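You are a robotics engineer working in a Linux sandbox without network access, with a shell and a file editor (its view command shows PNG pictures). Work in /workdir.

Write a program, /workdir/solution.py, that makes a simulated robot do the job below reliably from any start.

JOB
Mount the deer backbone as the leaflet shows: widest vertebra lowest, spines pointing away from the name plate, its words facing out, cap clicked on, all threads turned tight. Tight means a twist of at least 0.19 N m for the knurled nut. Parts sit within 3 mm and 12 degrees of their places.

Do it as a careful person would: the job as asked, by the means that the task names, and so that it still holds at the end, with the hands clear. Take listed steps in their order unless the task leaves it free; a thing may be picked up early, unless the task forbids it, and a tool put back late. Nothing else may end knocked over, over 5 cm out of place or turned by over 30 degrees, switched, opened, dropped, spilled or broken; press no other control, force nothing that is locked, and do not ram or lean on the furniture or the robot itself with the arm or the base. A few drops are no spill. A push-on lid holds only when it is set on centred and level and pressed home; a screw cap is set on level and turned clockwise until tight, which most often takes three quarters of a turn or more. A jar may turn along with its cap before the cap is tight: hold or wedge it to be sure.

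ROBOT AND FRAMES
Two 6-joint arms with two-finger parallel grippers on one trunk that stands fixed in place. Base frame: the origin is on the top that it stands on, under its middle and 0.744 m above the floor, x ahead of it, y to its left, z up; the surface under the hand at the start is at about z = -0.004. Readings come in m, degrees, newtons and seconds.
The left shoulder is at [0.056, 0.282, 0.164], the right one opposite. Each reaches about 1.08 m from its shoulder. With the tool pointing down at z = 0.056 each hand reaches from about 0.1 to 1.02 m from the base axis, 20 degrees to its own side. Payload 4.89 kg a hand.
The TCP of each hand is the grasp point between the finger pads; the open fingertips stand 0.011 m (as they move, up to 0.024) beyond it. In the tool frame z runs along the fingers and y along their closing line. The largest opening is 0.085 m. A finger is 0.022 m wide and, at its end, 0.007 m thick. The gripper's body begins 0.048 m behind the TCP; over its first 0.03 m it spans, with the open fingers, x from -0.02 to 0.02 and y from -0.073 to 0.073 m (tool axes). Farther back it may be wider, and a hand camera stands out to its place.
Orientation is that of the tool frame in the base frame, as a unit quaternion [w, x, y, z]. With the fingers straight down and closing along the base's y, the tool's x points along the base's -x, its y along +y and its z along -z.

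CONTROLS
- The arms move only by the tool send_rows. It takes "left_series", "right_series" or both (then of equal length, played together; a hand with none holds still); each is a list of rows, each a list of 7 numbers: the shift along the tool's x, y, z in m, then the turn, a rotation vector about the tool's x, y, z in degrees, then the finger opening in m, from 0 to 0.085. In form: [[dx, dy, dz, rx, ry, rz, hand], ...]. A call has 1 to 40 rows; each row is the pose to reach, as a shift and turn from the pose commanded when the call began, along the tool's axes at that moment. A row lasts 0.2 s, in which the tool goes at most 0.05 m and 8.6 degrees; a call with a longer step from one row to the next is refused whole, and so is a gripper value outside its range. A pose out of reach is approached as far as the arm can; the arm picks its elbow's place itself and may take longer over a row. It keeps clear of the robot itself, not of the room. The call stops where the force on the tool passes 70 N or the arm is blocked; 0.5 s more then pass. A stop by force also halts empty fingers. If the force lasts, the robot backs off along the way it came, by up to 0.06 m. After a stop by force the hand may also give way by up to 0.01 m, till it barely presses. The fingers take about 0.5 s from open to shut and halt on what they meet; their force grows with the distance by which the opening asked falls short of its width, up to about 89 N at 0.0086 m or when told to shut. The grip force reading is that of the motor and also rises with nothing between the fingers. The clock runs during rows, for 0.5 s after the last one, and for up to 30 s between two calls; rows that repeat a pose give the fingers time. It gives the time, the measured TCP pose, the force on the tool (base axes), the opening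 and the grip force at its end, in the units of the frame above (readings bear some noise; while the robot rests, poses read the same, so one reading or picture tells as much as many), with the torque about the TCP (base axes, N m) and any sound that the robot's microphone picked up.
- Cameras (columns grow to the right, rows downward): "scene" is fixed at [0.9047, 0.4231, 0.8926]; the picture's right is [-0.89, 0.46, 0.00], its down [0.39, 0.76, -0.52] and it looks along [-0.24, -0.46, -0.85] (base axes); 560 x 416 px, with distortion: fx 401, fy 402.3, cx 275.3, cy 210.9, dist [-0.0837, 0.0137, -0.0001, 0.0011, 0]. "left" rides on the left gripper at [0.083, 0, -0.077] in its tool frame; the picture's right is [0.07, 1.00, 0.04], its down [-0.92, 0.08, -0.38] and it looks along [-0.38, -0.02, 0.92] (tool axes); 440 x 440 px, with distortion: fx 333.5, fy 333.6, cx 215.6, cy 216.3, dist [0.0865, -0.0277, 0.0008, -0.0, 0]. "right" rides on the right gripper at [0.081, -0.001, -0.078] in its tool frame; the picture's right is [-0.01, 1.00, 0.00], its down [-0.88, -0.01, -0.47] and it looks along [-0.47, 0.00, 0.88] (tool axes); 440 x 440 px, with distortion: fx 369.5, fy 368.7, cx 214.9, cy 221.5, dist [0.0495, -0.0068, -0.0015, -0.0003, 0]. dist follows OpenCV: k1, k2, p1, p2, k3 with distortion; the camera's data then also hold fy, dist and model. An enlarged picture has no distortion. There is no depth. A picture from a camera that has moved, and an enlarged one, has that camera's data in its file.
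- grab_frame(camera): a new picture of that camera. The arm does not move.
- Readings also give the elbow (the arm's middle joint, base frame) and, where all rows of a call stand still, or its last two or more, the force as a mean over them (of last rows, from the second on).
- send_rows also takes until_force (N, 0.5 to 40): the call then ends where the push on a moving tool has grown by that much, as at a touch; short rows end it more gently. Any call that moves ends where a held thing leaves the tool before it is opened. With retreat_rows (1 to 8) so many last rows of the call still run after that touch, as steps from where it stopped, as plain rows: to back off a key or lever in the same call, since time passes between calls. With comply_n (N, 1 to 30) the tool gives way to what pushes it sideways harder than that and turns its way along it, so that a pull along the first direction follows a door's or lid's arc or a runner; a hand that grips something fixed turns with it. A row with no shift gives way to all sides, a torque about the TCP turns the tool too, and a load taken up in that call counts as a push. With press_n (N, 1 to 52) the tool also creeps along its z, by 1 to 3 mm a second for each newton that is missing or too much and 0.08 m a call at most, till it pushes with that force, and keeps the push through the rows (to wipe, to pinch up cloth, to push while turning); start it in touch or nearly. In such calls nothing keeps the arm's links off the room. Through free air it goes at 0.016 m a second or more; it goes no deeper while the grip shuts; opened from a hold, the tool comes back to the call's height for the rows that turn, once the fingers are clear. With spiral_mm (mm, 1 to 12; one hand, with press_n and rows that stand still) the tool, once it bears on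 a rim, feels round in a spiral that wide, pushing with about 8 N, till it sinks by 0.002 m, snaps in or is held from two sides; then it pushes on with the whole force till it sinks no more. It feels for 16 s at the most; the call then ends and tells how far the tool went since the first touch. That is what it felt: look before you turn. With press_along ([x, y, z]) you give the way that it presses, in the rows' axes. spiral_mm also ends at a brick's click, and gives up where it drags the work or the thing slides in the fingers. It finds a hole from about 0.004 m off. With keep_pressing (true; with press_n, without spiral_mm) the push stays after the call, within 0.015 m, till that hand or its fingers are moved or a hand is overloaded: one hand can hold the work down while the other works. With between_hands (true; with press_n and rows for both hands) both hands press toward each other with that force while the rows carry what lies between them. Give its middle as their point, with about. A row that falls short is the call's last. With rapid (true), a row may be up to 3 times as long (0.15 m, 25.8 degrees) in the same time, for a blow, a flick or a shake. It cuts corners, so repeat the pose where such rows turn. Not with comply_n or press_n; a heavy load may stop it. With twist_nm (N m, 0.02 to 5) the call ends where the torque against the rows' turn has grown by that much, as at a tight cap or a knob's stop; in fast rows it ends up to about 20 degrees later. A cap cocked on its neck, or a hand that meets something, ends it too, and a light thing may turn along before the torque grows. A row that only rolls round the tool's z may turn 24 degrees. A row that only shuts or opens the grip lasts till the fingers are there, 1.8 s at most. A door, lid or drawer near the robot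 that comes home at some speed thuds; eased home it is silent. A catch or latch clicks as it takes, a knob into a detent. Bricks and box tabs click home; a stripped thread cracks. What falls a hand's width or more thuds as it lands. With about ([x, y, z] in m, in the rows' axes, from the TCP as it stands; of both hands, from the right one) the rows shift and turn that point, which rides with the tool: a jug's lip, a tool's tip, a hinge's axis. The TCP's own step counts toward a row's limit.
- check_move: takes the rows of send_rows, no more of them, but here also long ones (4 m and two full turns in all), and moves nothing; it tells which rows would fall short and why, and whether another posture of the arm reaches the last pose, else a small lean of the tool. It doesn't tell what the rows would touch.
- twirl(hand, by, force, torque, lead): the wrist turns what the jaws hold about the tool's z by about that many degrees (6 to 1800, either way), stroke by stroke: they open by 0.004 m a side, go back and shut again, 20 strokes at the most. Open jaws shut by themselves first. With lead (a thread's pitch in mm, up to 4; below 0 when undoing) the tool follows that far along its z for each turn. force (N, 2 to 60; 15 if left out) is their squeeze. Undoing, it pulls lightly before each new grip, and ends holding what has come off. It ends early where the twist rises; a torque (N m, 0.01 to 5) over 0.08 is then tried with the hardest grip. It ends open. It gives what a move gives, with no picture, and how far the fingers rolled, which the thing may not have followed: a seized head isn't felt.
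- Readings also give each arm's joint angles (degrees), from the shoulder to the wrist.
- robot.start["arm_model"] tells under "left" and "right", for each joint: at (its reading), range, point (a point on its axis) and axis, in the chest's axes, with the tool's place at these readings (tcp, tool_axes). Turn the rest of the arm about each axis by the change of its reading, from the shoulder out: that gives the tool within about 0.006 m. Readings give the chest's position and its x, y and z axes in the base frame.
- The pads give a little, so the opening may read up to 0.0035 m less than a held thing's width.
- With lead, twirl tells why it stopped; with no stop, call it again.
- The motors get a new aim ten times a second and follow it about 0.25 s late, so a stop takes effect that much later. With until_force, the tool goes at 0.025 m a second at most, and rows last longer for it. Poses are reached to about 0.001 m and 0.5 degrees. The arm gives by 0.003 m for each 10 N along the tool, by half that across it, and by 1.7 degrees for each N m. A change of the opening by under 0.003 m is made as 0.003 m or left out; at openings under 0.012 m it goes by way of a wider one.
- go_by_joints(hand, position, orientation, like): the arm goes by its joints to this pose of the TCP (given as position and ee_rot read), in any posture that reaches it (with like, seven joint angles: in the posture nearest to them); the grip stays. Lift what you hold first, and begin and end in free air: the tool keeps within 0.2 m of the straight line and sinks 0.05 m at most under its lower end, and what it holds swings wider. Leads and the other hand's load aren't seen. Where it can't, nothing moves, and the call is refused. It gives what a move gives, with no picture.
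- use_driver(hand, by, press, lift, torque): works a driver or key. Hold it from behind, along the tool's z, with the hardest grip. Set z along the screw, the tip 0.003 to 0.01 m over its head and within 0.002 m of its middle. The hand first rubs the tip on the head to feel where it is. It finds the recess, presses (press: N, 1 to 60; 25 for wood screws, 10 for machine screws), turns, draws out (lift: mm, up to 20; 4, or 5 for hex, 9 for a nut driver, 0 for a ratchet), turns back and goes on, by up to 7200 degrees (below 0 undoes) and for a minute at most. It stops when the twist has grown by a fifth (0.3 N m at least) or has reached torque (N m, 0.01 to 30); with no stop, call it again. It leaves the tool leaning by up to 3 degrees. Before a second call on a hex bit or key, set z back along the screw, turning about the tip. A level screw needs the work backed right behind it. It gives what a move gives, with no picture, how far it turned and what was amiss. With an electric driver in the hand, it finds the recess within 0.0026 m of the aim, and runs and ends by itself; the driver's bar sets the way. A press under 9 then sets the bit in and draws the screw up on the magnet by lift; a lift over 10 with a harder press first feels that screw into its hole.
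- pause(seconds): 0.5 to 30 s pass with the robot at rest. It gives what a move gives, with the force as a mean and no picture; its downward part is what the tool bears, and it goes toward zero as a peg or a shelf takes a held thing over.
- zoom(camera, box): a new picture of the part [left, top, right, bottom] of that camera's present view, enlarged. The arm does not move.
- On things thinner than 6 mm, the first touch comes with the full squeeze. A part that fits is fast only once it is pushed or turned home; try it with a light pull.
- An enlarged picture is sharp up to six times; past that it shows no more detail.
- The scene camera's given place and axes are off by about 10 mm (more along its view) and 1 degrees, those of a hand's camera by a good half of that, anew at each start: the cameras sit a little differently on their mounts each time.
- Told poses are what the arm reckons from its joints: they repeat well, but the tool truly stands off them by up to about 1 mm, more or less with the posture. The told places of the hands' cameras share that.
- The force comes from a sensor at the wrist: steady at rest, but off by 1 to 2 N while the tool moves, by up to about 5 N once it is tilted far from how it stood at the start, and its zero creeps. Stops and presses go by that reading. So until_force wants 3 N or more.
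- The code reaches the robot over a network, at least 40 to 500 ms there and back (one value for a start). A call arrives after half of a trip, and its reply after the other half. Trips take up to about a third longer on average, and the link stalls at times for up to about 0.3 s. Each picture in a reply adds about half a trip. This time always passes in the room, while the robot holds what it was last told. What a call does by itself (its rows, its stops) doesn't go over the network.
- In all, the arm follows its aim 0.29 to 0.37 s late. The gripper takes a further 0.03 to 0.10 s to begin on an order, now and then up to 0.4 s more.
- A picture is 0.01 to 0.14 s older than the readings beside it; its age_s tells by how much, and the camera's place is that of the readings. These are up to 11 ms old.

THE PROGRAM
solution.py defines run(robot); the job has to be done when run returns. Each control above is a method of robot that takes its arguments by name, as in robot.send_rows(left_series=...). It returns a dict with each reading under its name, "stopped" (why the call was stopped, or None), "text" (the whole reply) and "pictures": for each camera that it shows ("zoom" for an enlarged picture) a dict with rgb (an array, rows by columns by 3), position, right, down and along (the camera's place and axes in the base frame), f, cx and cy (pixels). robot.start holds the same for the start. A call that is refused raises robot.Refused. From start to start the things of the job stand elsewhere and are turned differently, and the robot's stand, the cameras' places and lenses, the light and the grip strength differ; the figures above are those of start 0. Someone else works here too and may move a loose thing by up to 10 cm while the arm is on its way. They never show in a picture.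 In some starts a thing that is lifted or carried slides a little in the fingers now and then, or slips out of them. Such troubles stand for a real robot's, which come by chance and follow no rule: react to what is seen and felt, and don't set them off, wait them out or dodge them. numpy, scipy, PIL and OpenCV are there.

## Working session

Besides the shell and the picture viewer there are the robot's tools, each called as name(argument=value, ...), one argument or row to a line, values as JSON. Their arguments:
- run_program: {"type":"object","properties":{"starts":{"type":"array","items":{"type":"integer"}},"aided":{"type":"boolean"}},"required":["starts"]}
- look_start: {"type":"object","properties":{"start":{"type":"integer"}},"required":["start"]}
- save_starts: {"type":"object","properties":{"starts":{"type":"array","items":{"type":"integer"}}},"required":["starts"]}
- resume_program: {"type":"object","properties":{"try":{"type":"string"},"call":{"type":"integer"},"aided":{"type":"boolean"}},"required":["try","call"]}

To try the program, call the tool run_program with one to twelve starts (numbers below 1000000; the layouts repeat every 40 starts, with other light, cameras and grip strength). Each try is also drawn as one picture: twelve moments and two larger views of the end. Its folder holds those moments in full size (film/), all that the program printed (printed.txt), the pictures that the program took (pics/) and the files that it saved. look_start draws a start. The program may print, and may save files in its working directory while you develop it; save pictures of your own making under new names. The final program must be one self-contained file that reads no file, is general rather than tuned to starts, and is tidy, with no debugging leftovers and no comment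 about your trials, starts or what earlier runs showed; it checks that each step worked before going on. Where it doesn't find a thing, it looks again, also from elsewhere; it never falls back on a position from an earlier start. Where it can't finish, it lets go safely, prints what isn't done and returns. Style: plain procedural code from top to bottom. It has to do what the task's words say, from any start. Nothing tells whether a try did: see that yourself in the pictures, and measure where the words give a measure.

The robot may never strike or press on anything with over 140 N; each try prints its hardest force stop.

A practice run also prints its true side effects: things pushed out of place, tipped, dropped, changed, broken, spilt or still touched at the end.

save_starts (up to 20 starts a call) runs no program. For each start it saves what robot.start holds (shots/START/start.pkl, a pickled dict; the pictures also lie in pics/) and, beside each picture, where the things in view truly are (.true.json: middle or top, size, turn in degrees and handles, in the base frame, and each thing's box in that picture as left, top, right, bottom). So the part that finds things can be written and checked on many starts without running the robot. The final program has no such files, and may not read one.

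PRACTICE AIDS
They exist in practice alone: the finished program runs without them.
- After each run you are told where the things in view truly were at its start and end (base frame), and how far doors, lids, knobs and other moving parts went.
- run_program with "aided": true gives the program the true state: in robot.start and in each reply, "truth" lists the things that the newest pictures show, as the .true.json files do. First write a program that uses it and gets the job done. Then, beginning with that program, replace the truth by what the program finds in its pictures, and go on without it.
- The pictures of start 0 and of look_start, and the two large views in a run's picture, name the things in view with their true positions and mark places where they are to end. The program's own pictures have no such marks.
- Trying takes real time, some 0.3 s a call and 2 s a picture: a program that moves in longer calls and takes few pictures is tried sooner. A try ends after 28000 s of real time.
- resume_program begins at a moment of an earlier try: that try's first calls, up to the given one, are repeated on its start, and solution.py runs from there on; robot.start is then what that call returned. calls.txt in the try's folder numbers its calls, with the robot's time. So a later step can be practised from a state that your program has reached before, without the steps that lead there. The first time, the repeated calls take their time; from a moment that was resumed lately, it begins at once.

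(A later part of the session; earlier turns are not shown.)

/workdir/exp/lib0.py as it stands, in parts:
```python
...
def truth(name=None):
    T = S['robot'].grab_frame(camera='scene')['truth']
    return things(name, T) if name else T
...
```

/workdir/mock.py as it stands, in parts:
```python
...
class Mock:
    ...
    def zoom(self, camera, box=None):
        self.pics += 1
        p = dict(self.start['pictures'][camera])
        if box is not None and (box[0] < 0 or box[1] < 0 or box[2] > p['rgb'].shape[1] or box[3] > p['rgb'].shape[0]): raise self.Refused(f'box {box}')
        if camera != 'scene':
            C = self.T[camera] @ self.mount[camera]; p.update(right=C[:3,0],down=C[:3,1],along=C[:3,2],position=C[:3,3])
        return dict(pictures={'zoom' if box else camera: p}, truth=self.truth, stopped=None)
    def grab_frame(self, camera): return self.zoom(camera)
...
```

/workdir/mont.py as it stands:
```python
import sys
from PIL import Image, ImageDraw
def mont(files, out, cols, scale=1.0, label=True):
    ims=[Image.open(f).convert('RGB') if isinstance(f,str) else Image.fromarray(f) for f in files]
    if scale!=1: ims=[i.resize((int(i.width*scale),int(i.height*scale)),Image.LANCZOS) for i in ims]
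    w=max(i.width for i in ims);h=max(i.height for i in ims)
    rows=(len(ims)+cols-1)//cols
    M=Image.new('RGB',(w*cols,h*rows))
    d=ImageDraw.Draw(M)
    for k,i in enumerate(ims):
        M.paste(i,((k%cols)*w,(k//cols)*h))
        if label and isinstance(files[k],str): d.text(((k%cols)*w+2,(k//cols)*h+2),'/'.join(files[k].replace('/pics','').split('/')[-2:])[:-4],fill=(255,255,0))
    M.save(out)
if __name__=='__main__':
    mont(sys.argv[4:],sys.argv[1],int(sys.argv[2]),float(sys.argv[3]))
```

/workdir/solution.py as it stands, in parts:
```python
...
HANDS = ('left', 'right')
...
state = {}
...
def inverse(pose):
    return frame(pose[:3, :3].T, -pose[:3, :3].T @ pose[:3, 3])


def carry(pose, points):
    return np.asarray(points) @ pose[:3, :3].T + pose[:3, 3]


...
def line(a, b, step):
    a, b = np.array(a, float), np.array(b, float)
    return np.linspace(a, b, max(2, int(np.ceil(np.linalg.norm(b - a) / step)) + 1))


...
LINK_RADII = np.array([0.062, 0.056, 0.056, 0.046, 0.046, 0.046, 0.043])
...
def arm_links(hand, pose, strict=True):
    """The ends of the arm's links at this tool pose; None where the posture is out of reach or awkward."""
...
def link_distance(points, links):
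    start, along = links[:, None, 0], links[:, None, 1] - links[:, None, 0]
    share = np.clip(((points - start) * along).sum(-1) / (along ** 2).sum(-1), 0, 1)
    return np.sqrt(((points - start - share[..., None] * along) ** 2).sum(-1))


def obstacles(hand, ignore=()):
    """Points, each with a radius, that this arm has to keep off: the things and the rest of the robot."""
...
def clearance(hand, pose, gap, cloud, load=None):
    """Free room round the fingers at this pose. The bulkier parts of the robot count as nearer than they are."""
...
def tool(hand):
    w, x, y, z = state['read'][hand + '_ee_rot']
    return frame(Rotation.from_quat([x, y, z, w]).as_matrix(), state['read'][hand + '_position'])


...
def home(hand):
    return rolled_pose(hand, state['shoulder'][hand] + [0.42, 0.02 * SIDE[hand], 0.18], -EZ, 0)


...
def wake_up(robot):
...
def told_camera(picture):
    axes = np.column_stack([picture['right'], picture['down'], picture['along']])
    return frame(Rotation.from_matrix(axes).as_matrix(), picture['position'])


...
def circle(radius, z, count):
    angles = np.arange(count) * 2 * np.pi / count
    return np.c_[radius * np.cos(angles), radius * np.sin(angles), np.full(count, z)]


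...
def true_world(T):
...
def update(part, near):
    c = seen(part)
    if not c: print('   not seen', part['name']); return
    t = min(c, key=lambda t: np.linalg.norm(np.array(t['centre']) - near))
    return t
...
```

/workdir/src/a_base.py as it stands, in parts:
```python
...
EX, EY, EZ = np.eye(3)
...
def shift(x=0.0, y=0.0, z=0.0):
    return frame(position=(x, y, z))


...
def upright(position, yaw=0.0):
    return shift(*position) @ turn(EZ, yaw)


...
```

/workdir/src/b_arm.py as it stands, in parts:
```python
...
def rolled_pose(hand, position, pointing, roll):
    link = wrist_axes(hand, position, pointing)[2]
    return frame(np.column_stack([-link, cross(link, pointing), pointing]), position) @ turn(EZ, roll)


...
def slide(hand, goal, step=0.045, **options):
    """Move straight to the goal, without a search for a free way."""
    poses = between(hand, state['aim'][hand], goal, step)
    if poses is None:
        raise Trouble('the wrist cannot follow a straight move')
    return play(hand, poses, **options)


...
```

View /workdir/tmp/m.png

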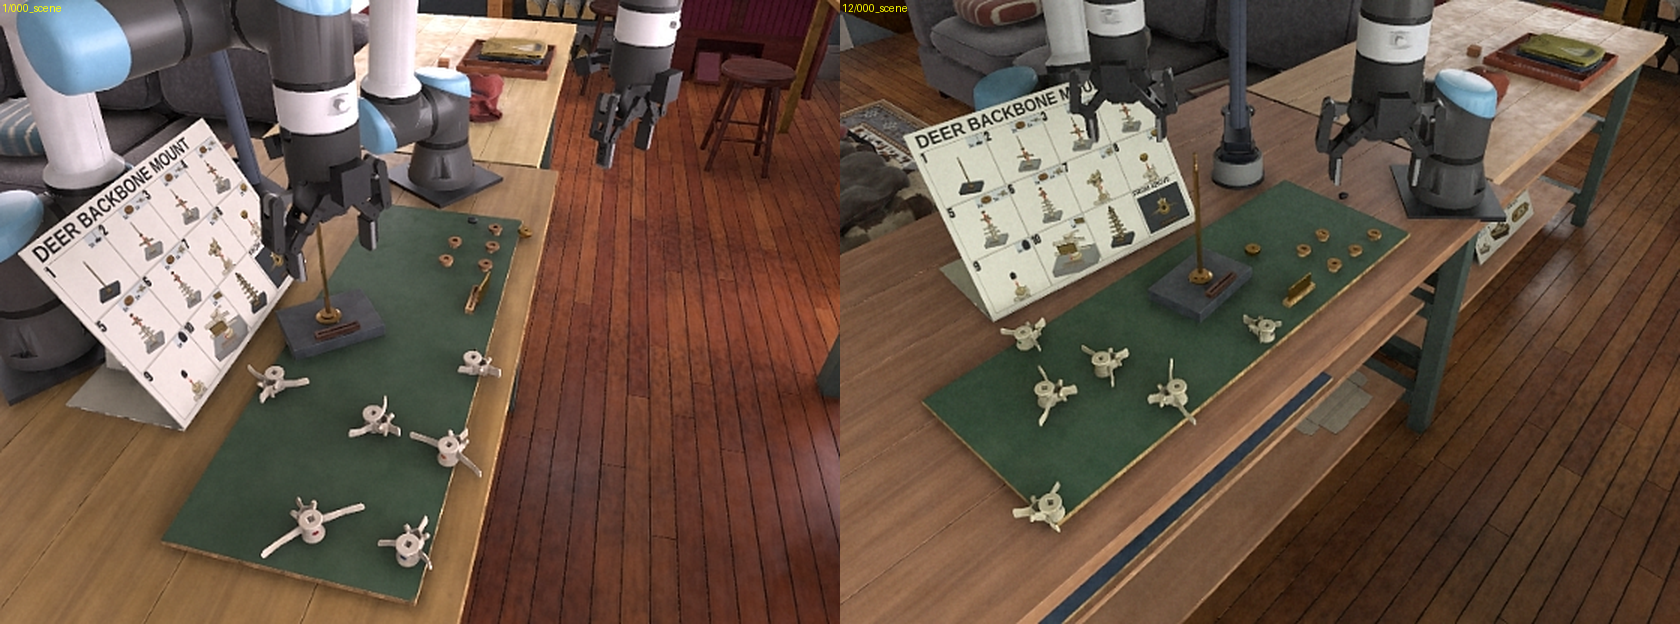

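```bash
cd /workdir && cat > tmp/ov.py <<'EOF'
import sys; sys.path.insert(0,'/workdir')
import mock, numpy as np, os, cv2
from mont import mont
os.chdir('/workdir/tmp')
G={}
exec(open('/workdir/solution.py').read(),G); globals().update(G)
fs=[]
for s in map(int,sys.argv[1:]):
    m=mock.Mock(s); wake_up(m); true_world(m.truth)
    p=m.start['pictures']['scene']; im=cv2.resize(np.asarray(p['rgb'],np.uint8),None,fx=1.5,fy=1.5)[:,:,::-1].copy()
    def pr(P):
        l=carry(inverse(told_camera(p)),P); r=l[:,:2]/l[:,2:]; r2=(r**2).sum(1,keepdims=True)
        return (1.5*(np.array([p['cx'],p['cy']])+p['f']*r*(1+p['dist'][0]*r2+p['dist'][1]*r2**2))).astype(int)
    for u in pr(state['clouds']['leaflet']): cv2.circle(im,tuple(u),1,(0,0,255),-1)
    for h in HANDS:
        for a in arm_links(h,tool(h),False): u=pr(a); cv2.line(im,tuple(u[0]),tuple(u[1]),(0,255,0),2)
        c=obstacles(h); L=arm_links(h,home(h),False)
        print(s,h,round(clearance(h,tool(h),.085,c),3),round(clearance(h,home(h),.085,c),3),(link_distance(state['clouds']['leaflet'],L).min(1)-LINK_RADII).round(3))
    cv2.imwrite(f'o{s}.png',im); fs.append(f'o{s}.png')
mont(fs,'m.png',2,1)
EOF
python3 tmp/ov.py 1 12 6 14
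```

```text
1 left 0.106 0.105 [0.246 0.254 0.392 0.503 0.632 0.617 0.662]
1 right 0.029 -0.024 [-0.023 -0.016  0.278  0.286  0.302  0.3    0.267]
12 left 0.11 0.105 [0.337 0.345 0.474 0.598 0.688 0.674 0.709]
12 right 0.039 -0.022 [-0.02  -0.014  0.271  0.282  0.277  0.283  0.199]
6 left 0.11 0.102 [0.307 0.315 0.441 0.559 0.686 0.671 0.712]
6 right -0.002 -0.055 [-0.042 -0.047  0.258  0.27   0.281  0.292  0.245]
14 left 0.111 0.105 [0.288 0.296 0.431 0.547 0.668 0.653 0.694]
14 right 0.02 -0.027 [-0.025 -0.019  0.275  0.286  0.287  0.29   0.233]
```

View /workdir/tmp/m.png

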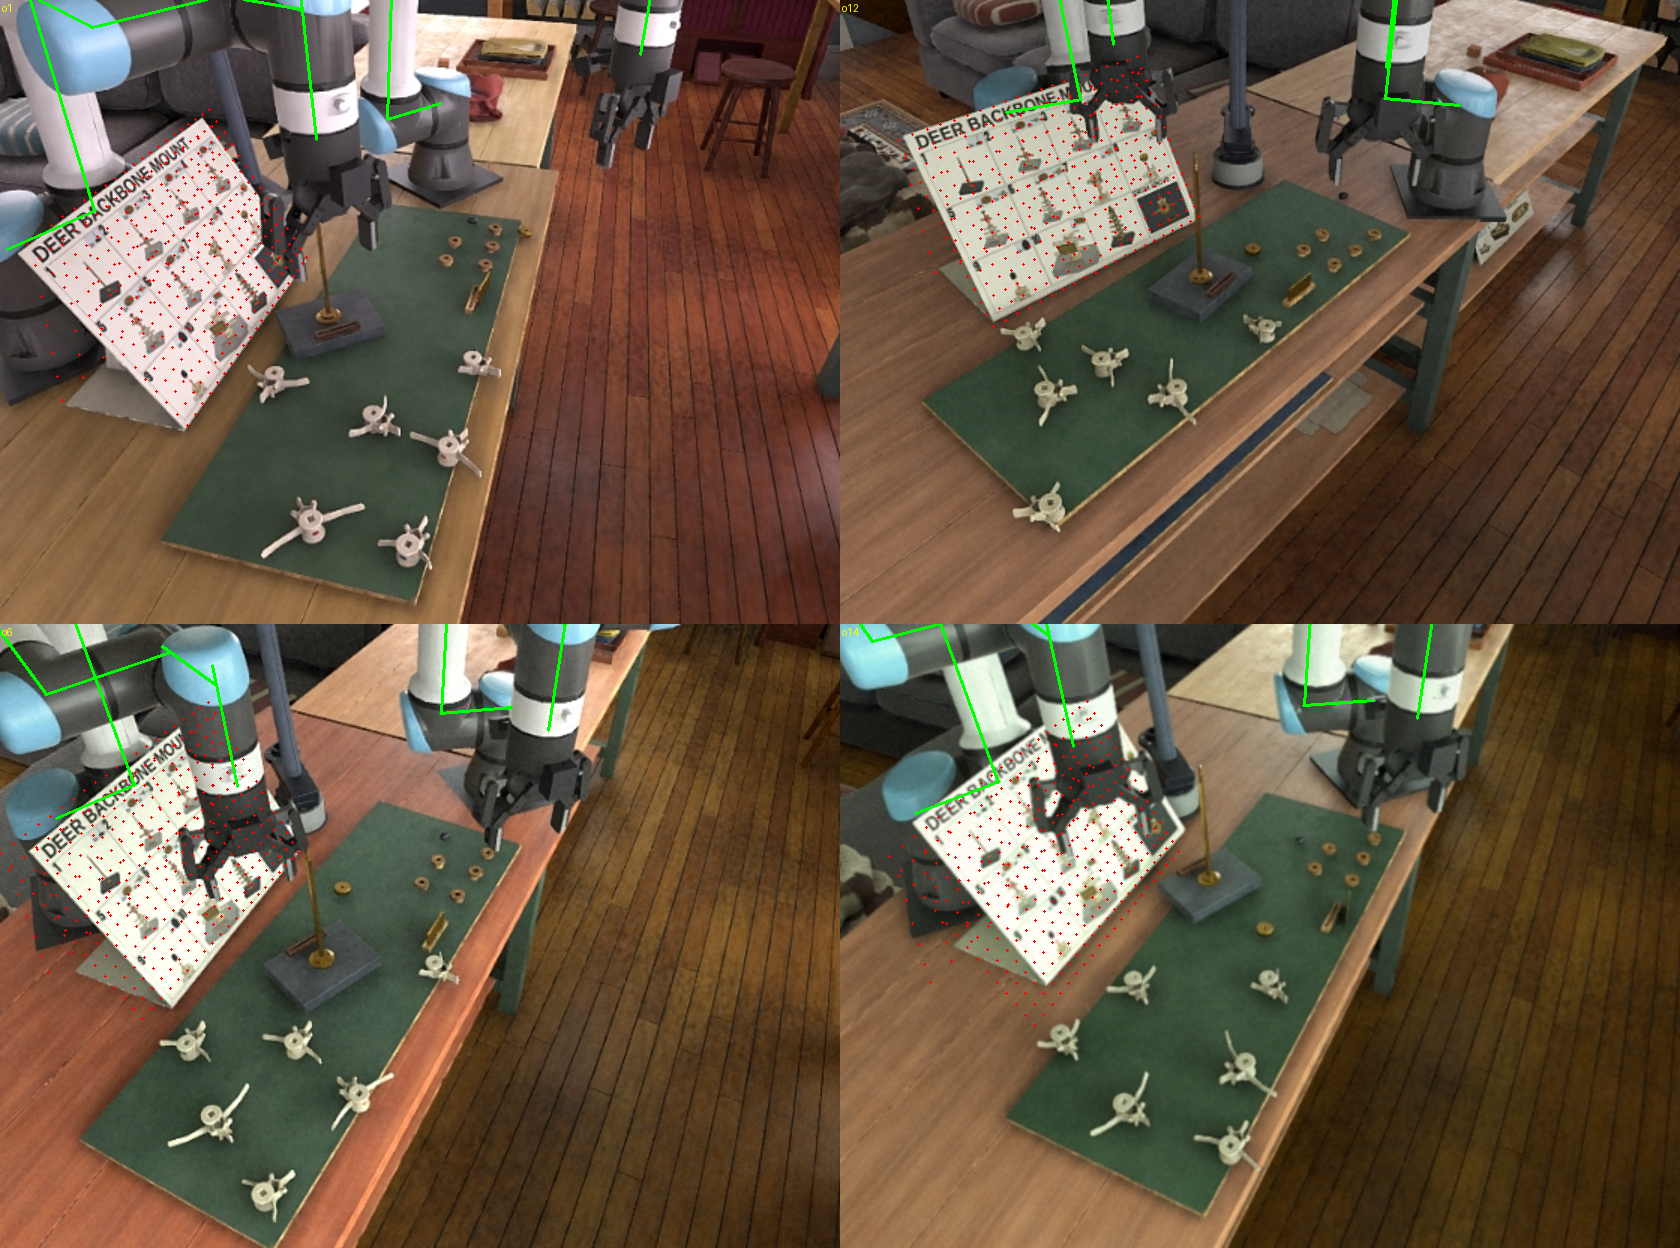

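```bash
cd /workdir && cat > solution.py <<'EOF'
import pickle, numpy as np
def run(robot):
    p = robot.start['pictures']['scene']; H, W = p['rgb'].shape[:2]
    T = robot.start['truth']
    b = [t for t in T if 'board' in t['name']]; l = [t for t in T if 'leaflet' in t['name']]
    if l: c = np.array(l[0]['centre'])
    elif b:
        a = np.radians(b[0]['yaw'] + 90); c = np.array(b[0]['centre']) + [0.29 * np.cos(a), 0.29 * np.sin(a), 0.13]
    else: c = np.array([0.22, -0.15, 0.13])
    d = c - p['position']; z = d @ p['along']; u = p['cx'] + p['f'] * (d @ p['right']) / z; v = p['cy'] + p['f'] * (d @ p['down']) / z; r = 0.24 * p['f'] / z
    box = [int(max(0, u - r)), int(max(0, v - r)), int(min(W, u + r)), int(min(H, v + r))]
    R = robot.zoom(camera='scene', box=box)
    L = [t for t in R['truth'] + T if 'leaflet' in t['name'] or 'board' in t['name']]
    pickle.dump(L, open('leaf.pkl', 'wb'))
EOF
python3 - <<'EOF'
import json,glob
for s in list(range(17))+[18,19]:
    o={}
    for f in glob.glob(f'/workdir/shots/{s}/pics/*.true.json'):
        for t in json.load(open(f))['things']:
            if 'leaflet' in t['name'] or 'board' in t['name']: o[t['name'][-7:]]=(t['centre'],t['yaw'])
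    print(s,o)
print(json.load(open('/workdir/shots/12/pics/000_scene.true.json'))['things'][-1])
EOF
```

```text
0 {'t board': ([0.532, -0.071, 0.005], 103.0)}
1 {'t board': ([0.416, -0.022, -0.001], 124.0)}
2 {'t board': ([0.498, -0.074, 0.0], 82.0)}
3 {'t board': ([0.497, -0.016, 0.003], 89.0)}
4 {'t board': ([0.48, -0.052, 0.0], 93.0)}
5 {'t board': ([0.483, -0.112, 0.001], 79.0)}
6 {'t board': ([0.401, -0.061, 0.009], 129.0)}
7 {'leaflet': ([0.188, -0.088, 0.132], 80.0)}
8 {'t board': ([0.467, -0.056, 0.005], 123.0)}
9 {}
10 {'t board': ([0.527, -0.12, 0.004], 98.0)}
11 {'t board': ([0.546, -0.075, 0.004], 88.0)}
12 {'leaflet': ([0.241, -0.293, 0.126], 134.0)}
13 {'t board': ([0.508, -0.091, 0.004], 93.0)}
14 {'t board': ([0.413, -0.027, -0.001], 131.0)}
15 {'t board': ([0.527, -0.098, 0.007], 88.0)}
16 {'t board': ([0.424, -0.023, 0.009], 126.0)}
18 {'leaflet': ([0.217, -0.12, 0.128], 83.0)}
19 {'t board': ([0.5, -0.097, 0.0], 96.0)}
{'name': 'backbone leaflet', 'centre': [0.241, -0.293, 0.126], 'size': [0.42, 0.193, 0.265], 'yaw': 134.0, 'tilt': 0, 'foot_top_z': [-0.006, 0.259], 'box': [41, 53, 237, 215]}
```

run_program(
  starts=[1,6,8,9,14,16],
  aided=true,
)

```text
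start 1: the program ran to its end; ended at 1 s after 1 calls; force stops 0; side effects: none; picture: runs/008_start1/film.png
truly, at the start (base frame, m): slate specimen stand middle [0.334, -0.078, 0.125], turned 73.0 degrees; loin vertebra middle [0.614, -0.31, 0.014], turned 79.0 degrees; cork disc middle [0.385, 0.223, 0.01], turned 144.0 degrees; loin vertebra middle [0.65, -0.108, 0.014], turned 11.0 degrees; cork disc middle [0.352, 0.276, 0.01], turned -67.0 degrees; loin vertebra middle [0.398, -0.226, 0.013], turned -149.0 degrees; cork disc middle [0.311, 0.327, 0.01], turned -39.0 degrees; loin vertebra middle [0.56, -0.153, 0.013], turned -75.0 degrees; cork disc middle [0.327, 0.182, 0.01], turned -41.0 degrees; loin vertebra middle [0.718, -0.236, 0.012], turned 21.0 degrees; cork disc middle [0.293, 0.237, 0.01], turned -52.0 degrees; loin vertebra middle [0.57, 0.025, 0.012], turned -74.0 degrees; name plate middle [0.439, 0.164, 0.015], turned -63.0 degrees; knurled nut middle [0.35, 0.371, 0.0], turned -18.0 degrees; acorn cap middle [0.256, 0.322, 0.007], turned -69.0 degrees; backbone project board middle [0.416, -0.022, -0.001], turned 124.0 degrees
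truly, at the end (base frame, m): slate specimen stand middle [0.334, -0.078, 0.125], turned 73.0 degrees; loin vertebra middle [0.614, -0.31, 0.014], turned 79.0 degrees; cork disc middle [0.385, 0.223, 0.01], turned 144.0 degrees; loin vertebra middle [0.65, -0.108, 0.014], turned 11.0 degrees; cork disc middle [0.352, 0.276, 0.01], turned -67.0 degrees; loin vertebra middle [0.398, -0.226, 0.013], turned -149.0 degrees; cork disc middle [0.311, 0.327, 0.01], turned -39.0 degrees; loin vertebra middle [0.56, -0.153, 0.013], turned -75.0 degrees; cork disc middle [0.327, 0.182, 0.01], turned -41.0 degrees; loin vertebra middle [0.718, -0.236, 0.012], turned 21.0 degrees; cork disc middle [0.293, 0.237, 0.01], turned -52.0 degrees; loin vertebra middle [0.57, 0.025, 0.012], turned -74.0 degrees; name plate middle [0.439, 0.164, 0.015], turned -63.0 degrees; knurled nut middle [0.35, 0.371, 0.0], turned -18.0 degrees; acorn cap middle [0.256, 0.322, 0.007], turned -69.0 degrees; backbone project board middle [0.416, -0.022, -0.001], turned 124.0 degrees

start 6: the program ran to its end; ended at 0 s after 1 calls; force stops 0; side effects: none; picture: runs/008_start6/film.png
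truly, at the start (base frame, m): slate specimen stand middle [0.398, -0.088, 0.136], turned -73.0 degrees; loin vertebra middle [0.611, -0.303, 0.023], turned -69.0 degrees; cork disc middle [0.343, 0.177, 0.019], turned -66.0 degrees; loin vertebra middle [0.631, -0.127, 0.023], turned 113.0 degrees; cork disc middle [0.302, 0.234, 0.019], turned 130.0 degrees; loin vertebra middle [0.52, -0.163, 0.022], turned 40.0 degrees; cork disc middle [0.265, 0.279, 0.019], turned -41.0 degrees; loin vertebra middle [0.46, -0.304, 0.022], turned 47.0 degrees; cork disc middle [0.289, 0.134, 0.019], turned 107.0 degrees; loin vertebra middle [0.718, -0.261, 0.021], turned 19.0 degrees; cork disc middle [0.246, 0.186, 0.019], turned 147.0 degrees; loin vertebra middle [0.49, 0.077, 0.021], turned -64.0 degrees; name plate middle [0.407, 0.104, 0.025], turned -51.0 degrees; knurled nut middle [0.246, 0.001, 0.016], turned -106.0 degrees; acorn cap middle [0.184, 0.229, 0.016], turned -162.0 degrees; backbone project board middle [0.401, -0.061, 0.009], turned 129.0 degrees
truly, at the end (base frame, m): slate specimen stand middle [0.398, -0.088, 0.136], turned -73.0 degrees; loin vertebra middle [0.611, -0.303, 0.023], turned -69.0 degrees; cork disc middle [0.343, 0.177, 0.019], turned -66.0 degrees; loin vertebra middle [0.631, -0.127, 0.023], turned 113.0 degrees; cork disc middle [0.302, 0.234, 0.019], turned 130.0 degrees; loin vertebra middle [0.52, -0.163, 0.022], turned 40.0 degrees; cork disc middle [0.265, 0.279, 0.019], turned -41.0 degrees; loin vertebra middle [0.46, -0.304, 0.022], turned 47.0 degrees; cork disc middle [0.289, 0.134, 0.019], turned 107.0 degrees; loin vertebra middle [0.718, -0.261, 0.021], turned 19.0 degrees; cork disc middle [0.246, 0.186,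 0.019], turned 147.0 degrees; loin vertebra middle [0.49, 0.077, 0.021], turned -64.0 degrees; name plate middle [0.407, 0.104, 0.025], turned -51.0 degrees; knurled nut middle [0.246, 0.001, 0.016], turned -106.0 degrees; acorn cap middle [0.184, 0.229, 0.016], turned -162.0 degrees; backbone project board middle [0.401, -0.061, 0.009], turned 129.0 degrees

start 8: the program ran to its end; ended at 0 s after 1 calls; force stops 0; side effects: none; picture: runs/008_start8/film.png
truly, at the start (base frame, m): slate specimen stand middle [0.279, 0.072, 0.124], turned 60.0 degrees; loin vertebra middle [0.586, -0.303, 0.019], turned -47.0 degrees; cork disc middle [0.442, 0.172, 0.015], turned 101.0 degrees; loin vertebra middle [0.656, -0.122, 0.019], turned 17.0 degrees; cork disc middle [0.41, 0.224, 0.015], turned -59.0 degrees; loin vertebra middle [0.541, -0.141, 0.018], turned 10.0 degrees; cork disc middle [0.378, 0.275, 0.015], turned -26.0 degrees; loin vertebra middle [0.73, -0.306, 0.018], turned 130.0 degrees; cork disc middle [0.384, 0.139, 0.015], turned -45.0 degrees; loin vertebra middle [0.405, -0.143, 0.017], turned -34.0 degrees; cork disc middle [0.349, 0.188, 0.015], turned -59.0 degrees; loin vertebra middle [0.449, -0.261, 0.017], turned -78.0 degrees; name plate middle [0.476, 0.074, 0.02], turned -48.0 degrees; knurled nut middle [0.418, 0.322, 0.003], turned -97.0 degrees; acorn cap middle [0.24, 0.212, 0.012], turned 68.0 degrees; backbone project board middle [0.467, -0.056, 0.005], turned 123.0 degrees
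truly, at the end (base frame, m): slate specimen stand middle [0.279, 0.072, 0.124], turned 60.0 degrees; loin vertebra middle [0.586, -0.303, 0.019], turned -47.0 degrees; cork disc middle [0.442, 0.172, 0.015], turned 101.0 degrees; loin vertebra middle [0.656, -0.122, 0.019], turned 17.0 degrees; cork disc middle [0.41, 0.224, 0.015], turned -59.0 degrees; loin vertebra middle [0.541, -0.141, 0.018], turned 10.0 degrees; cork disc middle [0.378, 0.275, 0.015], turned -26.0 degrees; loin vertebra middle [0.73, -0.306, 0.018], turned 130.0 degrees; cork disc middle [0.384, 0.139, 0.015], turned -45.0 degrees; loin vertebra middle [0.405, -0.143, 0.017], turned -34.0 degrees; cork disc middle [0.349, 0.188, 0.015], turned -59.0 degrees; loin vertebra middle [0.449, -0.261, 0.017], turned -78.0 degrees; name plate middle [0.476, 0.074, 0.02], turned -48.0 degrees; knurled nut middle [0.418, 0.322, 0.003], turned -97.0 degrees; acorn cap middle [0.24, 0.212, 0.012], turned 68.0 degrees; backbone project board middle [0.467, -0.056, 0.005], turned 123.0 degrees

start 9: the program ran to its end; ended at 0 s after 1 calls; force stops 0; side effects: none; picture: runs/008_start9/film.png
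truly, at the start (base frame, m): slate specimen stand middle [0.438, 0.088, 0.13], turned -122.0 degrees; loin vertebra middle [0.679, -0.147, 0.018], turned -176.0 degrees; cork disc middle [0.617, 0.27, 0.014], turned -82.0 degrees; loin vertebra middle [0.589, -0.314, 0.018], turned 21.0 degrees; cork disc middle [0.605, 0.331, 0.014], turned 95.0 degrees; loin vertebra middle [0.686, -0.348, 0.017], turned 101.0 degrees; cork disc middle [0.599, 0.394, 0.014], turned -78.0 degrees; loin vertebra middle [0.517, -0.087, 0.017], turned -61.0 degrees; cork disc middle [0.545, 0.263, 0.014], turned -100.0 degrees; loin vertebra middle [0.432, -0.244, 0.016], turned 8.0 degrees; cork disc middle [0.537, 0.322, 0.014], turned -91.0 degrees; loin vertebra middle [0.648, -0.008, 0.016], turned 45.0 degrees; name plate middle [0.611, 0.154, 0.019], turned -71.0 degrees; knurled nut middle [0.679, 0.17, 0.004], turned -71.0 degrees; acorn cap middle [0.515, 0.445, 0.011], turned 18.0 degrees
truly, at the end (base frame, m): slate specimen stand middle [0.438, 0.088, 0.13], turned -122.0 degrees; loin vertebra middle [0.679, -0.147, 0.018], turned -176.0 degrees; cork disc middle [0.617, 0.27, 0.014], turned -82.0 degrees; loin vertebra middle [0.589, -0.314, 0.018], turned 21.0 degrees; cork disc middle [0.605, 0.331, 0.014], turned 95.0 degrees; loin vertebra middle [0.686, -0.348, 0.017], turned 101.0 degrees; cork disc middle [0.599, 0.394, 0.014], turned -78.0 degrees; loin vertebra middle [0.517, -0.087, 0.017], turned -61.0 degrees; cork disc middle [0.545, 0.263, 0.014], turned -100.0 degrees; loin vertebra middle [0.432, -0.244, 0.016], turned 8.0 degrees; cork disc middle [0.537, 0.322, 0.014], turned -91.0 degrees; loin vertebra middle [0.648, -0.008, 0.016], turned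 45.0 degrees; name plate middle [0.611, 0.154, 0.019], turned -71.0 degrees; knurled nut middle [0.679, 0.17, 0.004], turned -71.0 degrees; acorn cap middle [0.515, 0.445, 0.011], turned 18.0 degrees

start 14: the program ran to its end; ended at 0 s after 1 calls; force stops 0; side effects: none; picture: runs/008_start14/film.png
truly, at the start (base frame, m): slate specimen stand middle [0.263, -0.025, 0.121], turned -75.0 degrees; loin vertebra middle [0.628, -0.128, 0.014], turned -170.0 degrees; cork disc middle [0.355, 0.202, 0.01], turned 114.0 degrees; loin vertebra middle [0.63, -0.272, 0.013], turned -59.0 degrees; cork disc middle [0.312, 0.249, 0.01], turned -64.0 degrees; loin vertebra middle [0.719, -0.167, 0.013], turned 37.0 degrees; cork disc middle [0.272, 0.297, 0.01], turned 135.0 degrees; loin vertebra middle [0.438, -0.205, 0.012], turned -82.0 degrees; cork disc middle [0.301, 0.157, 0.01], turned -67.0 degrees; loin vertebra middle [0.49, -0.325, 0.012], turned -75.0 degrees; cork disc middle [0.264, 0.206, 0.01], turned 116.0 degrees; loin vertebra middle [0.519, -0.021, 0.011], turned -77.0 degrees; name plate middle [0.421, 0.156, 0.015], turned -34.0 degrees; knurled nut middle [0.4, 0.016, 0.006], turned 113.0 degrees; acorn cap middle [0.217, 0.169, 0.006], turned -158.0 degrees; backbone project board middle [0.413, -0.027, -0.001], turned 131.0 degrees
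truly, at the end (base frame, m): slate specimen stand middle [0.263, -0.025, 0.121], turned -75.0 degrees; loin vertebra middle [0.628, -0.128, 0.014], turned -170.0 degrees; cork disc middle [0.355, 0.202, 0.01], turned 114.0 degrees; loin vertebra middle [0.63, -0.272, 0.013], turned -59.0 degrees; cork disc middle [0.312, 0.249, 0.01], turned -64.0 degrees; loin vertebra middle [0.719, -0.167, 0.013], turned 37.0 degrees; cork disc middle [0.272, 0.297, 0.01], turned 135.0 degrees; loin vertebra middle [0.438, -0.205, 0.012], turned -82.0 degrees; cork disc middle [0.301, 0.157, 0.01], turned -67.0 degrees; loin vertebra middle [0.49, -0.325, 0.012], turned -75.0 degrees; cork disc middle [0.264, 0.206, 0.01], turned 116.0 degrees; loin vertebra middle [0.519, -0.021, 0.011], turned -77.0 degrees; name plate middle [0.421, 0.156, 0.015], turned -34.0 degrees; knurled nut middle [0.4, 0.016, 0.006], turned 113.0 degrees; acorn cap middle [0.217, 0.169, 0.006], turned -158.0 degrees; backbone project board middle [0.413, -0.027, -0.001], turned 131.0 degrees

start 16: the program ran to its end; ended at 0 s after 1 calls; force stops 0; side effects: none; picture: runs/008_start16/film.png
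truly, at the start (base frame, m): slate specimen stand middle [0.247, 0.047, 0.136], turned 89.0 degrees; loin vertebra middle [0.552, -0.332, 0.024], turned -138.0 degrees; cork disc middle [0.383, 0.22, 0.02], turned 100.0 degrees; loin vertebra middle [0.651, -0.107, 0.023], turned 123.0 degrees; cork disc middle [0.343, 0.272, 0.02], turned 144.0 degrees; loin vertebra middle [0.425, -0.22, 0.023], turned -6.0 degrees; cork disc middle [0.304, 0.328, 0.02], turned 143.0 degrees; loin vertebra middle [0.458, -0.126, 0.022], turned 73.0 degrees; cork disc middle [0.322, 0.178, 0.02], turned -40.0 degrees; loin vertebra middle [0.768, -0.275, 0.022], turned -150.0 degrees; cork disc middle [0.285, 0.229, 0.02], turned -76.0 degrees; loin vertebra middle [0.494, -0.009, 0.021], turned -158.0 degrees; name plate middle [0.438, 0.123, 0.025], turned -52.0 degrees; knurled nut middle [0.348, 0.322, 0.016], turned -85.0 degrees; acorn cap middle [0.216, 0.296, 0.016], turned -49.0 degrees; backbone project board middle [0.424, -0.023, 0.009], turned 126.0 degrees
truly, at the end (base frame, m): slate specimen stand middle [0.247, 0.047, 0.136], turned 89.0 degrees; loin vertebra middle [0.552, -0.332, 0.024], turned -138.0 degrees; cork disc middle [0.383, 0.22, 0.02], turned 100.0 degrees; loin vertebra middle [0.651, -0.107, 0.023], turned 123.0 degrees; cork disc middle [0.343, 0.272, 0.02], turned 144.0 degrees; loin vertebra middle [0.425, -0.22, 0.023], turned -6.0 degrees; cork disc middle [0.304, 0.328, 0.02], turned 143.0 degrees; loin vertebra middle [0.458, -0.126, 0.022], turned 73.0 degrees; cork disc middle [0.322, 0.178, 0.02], turned -40.0 degrees; loin vertebra middle [0.768, -0.275, 0.022], turned -150.0 degrees; cork disc middle [0.285, 0.229, 0.02],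 turned -76.0 degrees; loin vertebra middle [0.494, -0.009, 0.021], turned -158.0 degrees; name plate middle [0.438, 0.123, 0.025], turned -52.0 degrees; knurled nut middle [0.348, 0.322, 0.016], turned -85.0 degrees; acorn cap middle [0.216, 0.296, 0.016], turned -49.0 degrees; backbone project board middle [0.424, -0.023, 0.009], turned 126.0 degrees
```

```bash
cd /workdir && cat src/[a-d]_*.py exp/aid.py exp/e6.py > solution.py && python3 - <<'EOF'
import pickle,glob,json
for s in (1,6,8,9,14,16):
    L=pickle.load(open(f'/workdir/runs/008_start{s}/leaf.pkl','rb'))
    print(s,[(t['name'][-7:],t['centre'],t['yaw']) for t in L])
EOF
```

```text
1 [('t board', [0.416, -0.022, -0.001], 124.0), ('t board', [0.416, -0.022, -0.001], 124.0)]
6 [('t board', [0.401, -0.061, 0.009], 129.0), ('t board', [0.401, -0.061, 0.009], 129.0)]
8 [('t board', [0.467, -0.056, 0.005], 123.0), ('t board', [0.467, -0.056, 0.005], 123.0)]
9 []
14 [('t board', [0.413, -0.027, -0.001], 131.0), ('t board', [0.413, -0.027, -0.001], 131.0)]
16 [('t board', [0.424, -0.023, 0.009], 126.0), ('t board', [0.424, -0.023, 0.009], 126.0)]
```

```bash
cd /workdir && cat > exp/e7.py <<'EOF'
def run(robot):
    wake_up(robot); P = true_world(robot.start['truth']); h = 'right'
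    pic = robot.start['pictures']['scene']
    def room(): return (link_distance(state['clouds']['leaflet'], arm_links(h, tool(h), False)).min(1))[:2].round(3)
    def rep(r):
        T = robot.grab_frame(camera='scene')['truth']
        print(tool(h)[:3, 3], room(), r['stopped'], r[h + '_wrist_force'], [(t['centre'], t['yaw'], t['tilt']) for t in T if 'leaflet' in t['name']])
    for n in range(6):
        c = P[f'bone{n}']['pose'][:3, 3]
        print(n, c, (link_distance(state['clouds']['leaflet'], arm_links(h, rolled_pose(h, c + 0.025 * EZ, -EZ, 0), False)).min(1))[:2].round(3))
    for p in ([0.6, -0.25, 0.34], [0.65, -0.25, 0.2], [0.65, -0.25, 0.1], [0.7, -0.3, 0.1], [0.7, -0.36, 0.1], [0.72, -0.42, 0.09], [0.75, -0.48, 0.09], [0.75, -0.56, 0.09]):
        r = slide(h, rolled_pose(h, np.array(p), -EZ, 0), 0.015); rep(r)
        if r['stopped']: break
    slide(h, rolled_pose(h, np.array([0.6, -0.25, 0.3]), -EZ, 0), 0.03)
EOF
cat src/[a-d]_*.py exp/aid.py exp/e7.py > solution.py && python3 mock.py 12
```

```text
0 [ 0.6264 -0.0787  0.0017] [0.097 0.047]
1 [ 0.6283 -0.2562  0.0022] [0.068 0.043]
2 [ 0.5711 -0.189   0.0016] [0.08  0.059]
3 [ 0.5143 -0.313   0.0021] [0.056 0.056]
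4 [ 0.8052 -0.2122  0.0016] [0.073 0.009]
5 [0.4996 0.0446 0.0021] [0.131 0.077]
[ 0.6  -0.25  0.34] [0.07 0.07] None [0, 0, 0] [([0.241, -0.293, 0.126], 134.0, 0)]
[ 0.65 -0.25  0.2 ] [0.069 0.06 ] None [0, 0, 0] [([0.241, -0.293, 0.126], 134.0, 0)]
[ 0.65 -0.25  0.1 ] [0.069 0.05 ] None [0, 0, 0] [([0.241, -0.293, 0.126], 134.0, 0)]
[ 0.7 -0.3  0.1] [0.06  0.038] None [0, 0, 0] [([0.241, -0.293, 0.126], 134.0, 0)]
[ 0.7001 -0.36    0.1   ] [0.051 0.035] None [0, 0, 0] [([0.241, -0.293, 0.126], 134.0, 0)]
[ 0.72 -0.42  0.09] [0.045 0.028] None [0, 0, 0] [([0.241, -0.293, 0.126], 134.0, 0)]
[ 0.7501 -0.48    0.09  ] [0.043 0.021] None [0, 0, 0] [([0.241, -0.293, 0.126], 134.0, 0)]
[ 0.75 -0.56  0.09] [0.04 0.02] None [0, 0, 0] [([0.241, -0.293, 0.126], 134.0, 0)]
start 12 sim time 22 calls 9 pics 8 cpu 0.1
```

run_program(
  starts=[12],
  aided=true,
)

```text
start 12: the program ran to its end; ended at 23 s after 17 calls; force stops 0; side effects: none; picture: runs/009_start12/film.png
truly, at the start (base frame, m): slate specimen stand middle [0.381, -0.059, 0.124], turned 145.0 degrees; loin vertebra middle [0.631, -0.092, 0.016], turned -161.0 degrees; cork disc middle [0.329, 0.164, 0.013], turned -44.0 degrees; loin vertebra middle [0.625, -0.242, 0.016], turned 13.0 degrees; cork disc middle [0.288, 0.205, 0.013], turned 147.0 degrees; loin vertebra middle [0.562, -0.177, 0.015], turned 37.0 degrees; cork disc middle [0.239, 0.245, 0.013], turned 134.0 degrees; loin vertebra middle [0.501, -0.305, 0.015], turned 59.0 degrees; cork disc middle [0.287, 0.115, 0.013], turned 129.0 degrees; loin vertebra middle [0.808, -0.228, 0.014], turned -170.0 degrees; cork disc middle [0.24, 0.152, 0.013], turned 130.0 degrees; loin vertebra middle [0.489, 0.032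, 0.014], turned 140.0 degrees; name plate middle [0.403, 0.1, 0.018], turned -41.0 degrees; knurled nut middle [0.286, 0.026, 0.009], turned -91.0 degrees; acorn cap middle [0.085, 0.21, 0.001], turned 27.0 degrees; backbone leaflet middle [0.241, -0.293, 0.126], turned 134.0 degrees
truly, at the end (base frame, m): slate specimen stand middle [0.381, -0.059, 0.124], turned 145.0 degrees; loin vertebra middle [0.631, -0.092, 0.016], turned -161.0 degrees; cork disc middle [0.329, 0.164, 0.013], turned -44.0 degrees; loin vertebra middle [0.625, -0.242, 0.016], turned 13.0 degrees; cork disc middle [0.288, 0.205, 0.013], turned 147.0 degrees; loin vertebra middle [0.562, -0.177, 0.015], turned 37.0 degrees; cork disc middle [0.239, 0.245, 0.013], turned 134.0 degrees; loin vertebra middle [0.501, -0.305, 0.015], turned 59.0 degrees; cork disc middle [0.287, 0.115, 0.013], turned 129.0 degrees; loin vertebra middle [0.808, -0.228, 0.014], turned -170.0 degrees; cork disc middle [0.24, 0.152, 0.013], turned 130.0 degrees; loin vertebra middle [0.489, 0.032, 0.014], turned 140.0 degrees; name plate middle [0.403, 0.1, 0.018], turned -41.0 degrees; knurled nut middle [0.286, 0.026, 0.009], turned -91.0 degrees; acorn cap middle [0.085, 0.21, 0.001], turned 27.0 degrees; backbone project board middle [0.423, -0.057, 0.002], turned 139.0 degrees
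0 [ 0.6264 -0.0787  0.0017] [0.097 0.047]
1 [ 0.6283 -0.2562  0.0022] [0.068 0.043]
2 [ 0.5711 -0.189   0.0016] [0.08  0.059]
3 [ 0.5143 -0.313   0.0021] [0.056 0.056]
4 [ 0.8052 -0.2122  0.0016] [0.073 0.009]
5 [0.4996 0.0446 0.0021] [0.131 0.077]
[ 0.6001 -0.2501  0.3401] [0.07 0.07] None [0.2, 0.3, 0.0] []
[ 0.6503 -0.2496  0.2003] [0.069 0.06 ] None [-0.1, -0.2, 0.4] []
[ 0.6507 -0.2496  0.0997] [0.069 0.05 ] None [0.2, 0.1, 0.5] []
[ 0.6994 -0.2997  0.1   ] [0.059 0.038] None [0.5, 0.1, -0.1] []
[ 0.6999 -0.36    0.0998] [0.05  0.035] None [0.2, 0.3, 0.0] []
[ 0.7205 -0.4196  0.0905] [0.045 0.028] None [-0.2, 0.0, -0.2] []
[ 0.7499 -0.48    0.0901] [0.043 0.021] None [0.1, 0.6, 0.3] []
[ 0.75   -0.5602  0.0899] [0.04 0.02] None [0.7, 0.2, 0.0] []
```

```bash
cd /workdir && ls runs/009_start12/pics runs/009_start12/film; cat runs/009_start12/calls.txt | tail -8; python3 mont.py tmp/m.png 2 1.3 shots/12/pics/000_scene.png $(ls runs/009_start12/pics/*scene.png | tail -1)
```

```text
runs/009_start12/film:
00_0s.png
01_5s.png
02_7s.png
03_7s.png
04_10s.png
05_12s.png
06_14s.png
07_15s.png
08_17s.png
09_17s.png
10_19s.png
11_23s.png

runs/009_start12/pics:
000_left.json
000_left.png
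000_right.json
000_right.png
000_scene.json
000_scene.png
002_scene.json
002_scene.png
004_scene.json
004_scene.png
006_scene.json
006_scene.png
008_scene.json
008_scene.png
010_scene.json
010_scene.png
012_scene.json
012_scene.png
014_scene.json
014_scene.png
016_scene.json
016_scene.png
10 13.5 s grab_frame
11 15.3 s send_rows
12 15.4 s grab_frame
13 17.2 s send_rows
14 17.3 s grab_frame
15 19.2 s send_rows
16 19.4 s grab_frame
17 22.9 s send_rows
```

View /workdir/tmp/m.png

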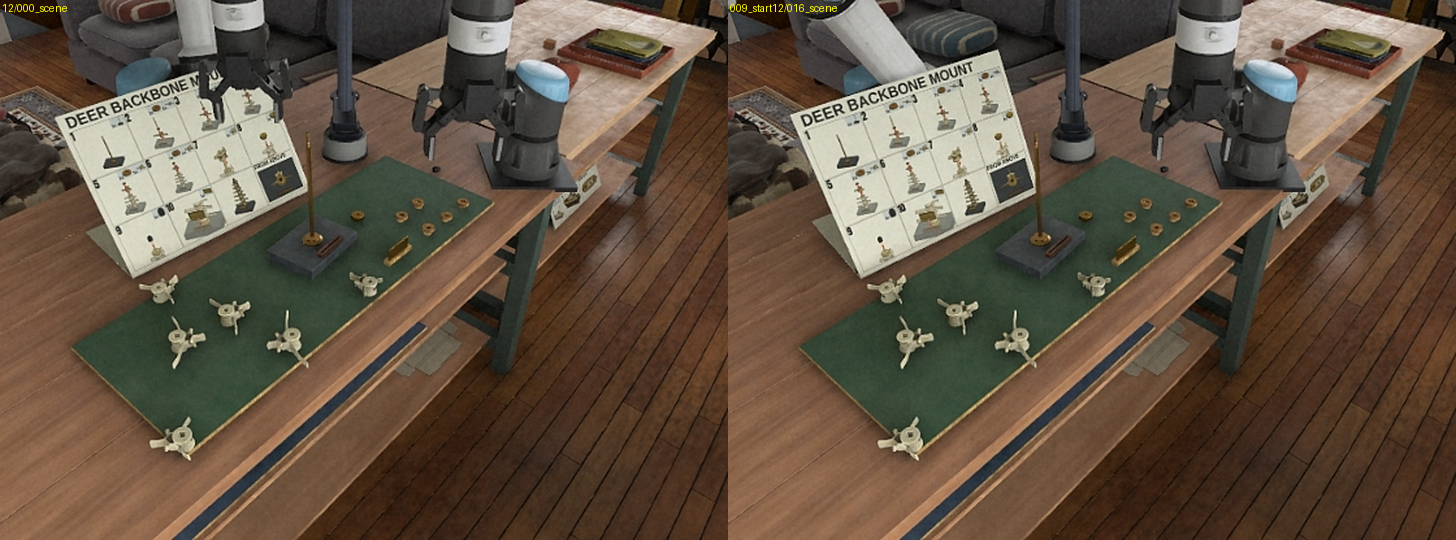

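```bash
cd /workdir && cat > tmp/ov2.py <<'EOF'
import sys; sys.path.insert(0,'/workdir')
import mock, numpy as np, os, cv2
os.chdir('/workdir/tmp')
G={}
exec(open('/workdir/solution.py').read(),G); globals().update(G)
m=mock.Mock(12); wake_up(m); true_world(m.truth)
p=m.start['pictures']['scene']; K=4
im=cv2.resize(cv2.imread('/workdir/runs/009_start12/pics/016_scene.png'),None,fx=K,fy=K,interpolation=cv2.INTER_CUBIC)
def pr(P):
    l=carry(inverse(told_camera(p)),P); r=l[:,:2]/l[:,2:]; r2=(r**2).sum(1,keepdims=True)
    return (K*(np.array([p['cx'],p['cy']])+p['f']*r*(1+p['dist'][0]*r2+p['dist'][1]*r2**2))).astype(int)
L=upright([0.241,-0.293,-0.006],134)@shift(y=-0.0965)
for u in pr(carry(L,[[x,y,z] for x in(-.21,.21) for y,z in((0,0),(.134,.265),(.193,0))])): cv2.circle(im,tuple(u),4,(0,0,255),-1)
for t in m.truth[:15]: cv2.circle(im,tuple(pr([t['centre']])[0]),3,(255,0,0),-1)
A=arm_links('right',rolled_pose('right',np.array([.75,-.56,.09]),-EZ,0),False)
print(carry(inverse(L),A[1]))
for a in A[:2]: u=pr(a); cv2.line(im,tuple(u[0]),tuple(u[1]),(0,255,0),1)
print(link_distance(carry(L,line([-.21,.134,.265],[.21,.134,.265],.003)),A).min(1))
cv2.imwrite('m.png',im[:900,:1000])
EOF
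python3 tmp/ov2.py
```

```text
[[ 0.0895  0.1883  0.17  ]
 [-0.1334  0.0912  0.5186]]
[0.1085 0.0268 0.2536 0.2119 0.3038 0.2919 0.4003]
```

View /workdir/tmp/m.png

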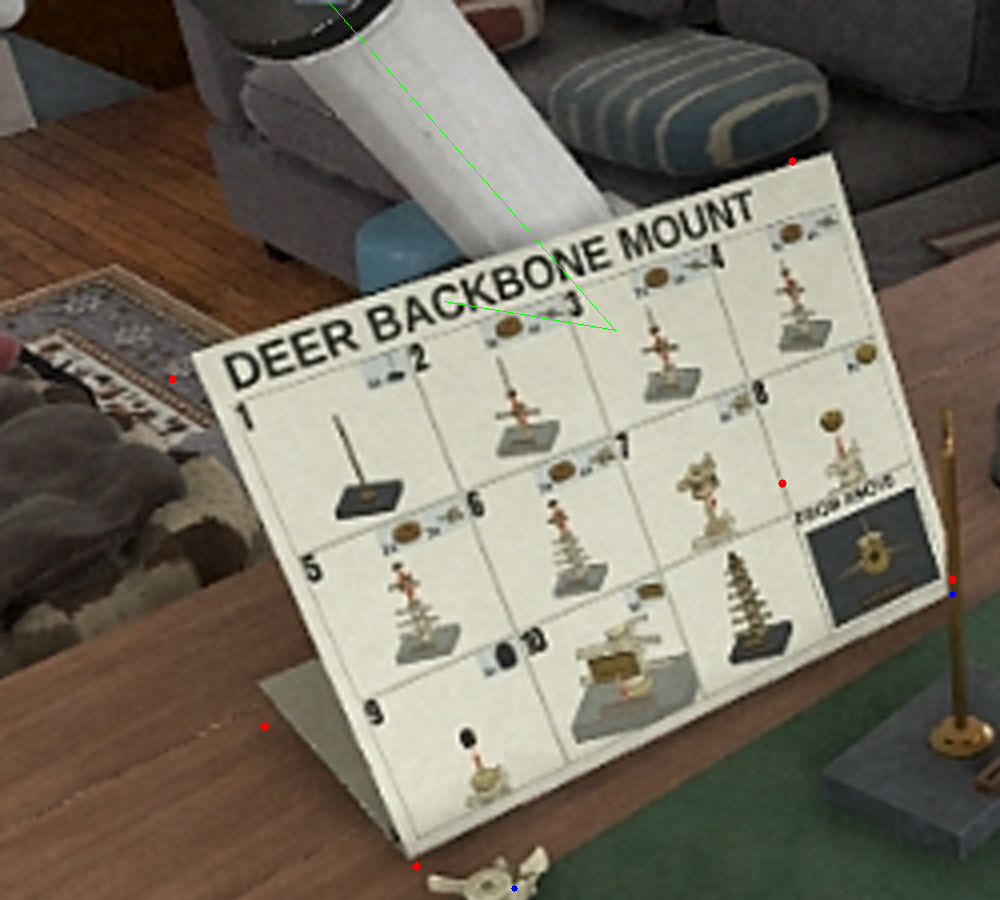

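```bash
cd /workdir && cat >> tmp/ov2.py <<'EOF'
for y in (.085,.096,.107,.115): print(y, pr(carry(L,[[-.21,y,.265],[.21,y,.265]])).tolist())
for c in ([.8052,-.2122,.027],[.75,-.56,.09]):
  A=arm_links('right',rolled_pose('right',np.array(c),-EZ,0),False)
  print(link_distance(carry(L,line([-.21,.1,.265],[.21,.1,.265],.003)),A).min(1))
EOF
python3 tmp/ov2.py
```

```text
[[ 0.0895  0.1883  0.17  ]
 [-0.1334  0.0912  0.5186]]
[0.1085 0.0268 0.2536 0.2119 0.3038 0.2919 0.4003]
0.085 [[212, 409], [839, 180]]
0.096 [[203, 402], [829, 176]]
0.107 [[194, 395], [818, 171]]
0.115 [[187, 391], [810, 168]]
[0.1593 0.0359 0.1937 0.1766 0.3468 0.3748 0.4817]
[0.1285 0.0596 0.2536 0.2183 0.2906 0.2735 0.3829]
```

```bash
cd /workdir && cat > exp/e7.py <<'EOF'
def run(robot):
    wake_up(robot); P = true_world(robot.start['truth']); h = 'right'
    L = upright([0.241,-0.293,-0.006],134)@shift(y=-0.0965)
    def room(): return link_distance(carry(L,line([-.21,.1,.265],[.21,.1,.265],.003)), arm_links(h, tool(h), False)).min(1)[1].round(3)
    for p in ([0.65, -0.22, 0.34], [0.7, -0.2, 0.08], [0.76, -0.2, 0.08], [0.8, -0.2, 0.07], [0.82, -0.2, 0.07], [0.84, -0.2, 0.07], [0.86, -0.2, 0.07], [0.88, -0.2, 0.07], [0.9, -0.2, 0.07]):
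        r = slide(h, rolled_pose(h, np.array(p), -EZ, 0), 0.02 if p[0] < 0.71 else 0.005)
        print(tool(h)[:3, 3], room(), r['stopped'], r[h + '_wrist_force'])
        if p[0] > 0.75: robot.zoom(camera='scene', box=[0, 0, 260, 230])
        if r['stopped']: break
    slide(h, rolled_pose(h, np.array([0.6, -0.25, 0.3]), -EZ, 0), 0.03)
EOF
cat src/[a-d]_*.py exp/aid.py exp/e7.py > solution.py
```

```text
(no output)
```

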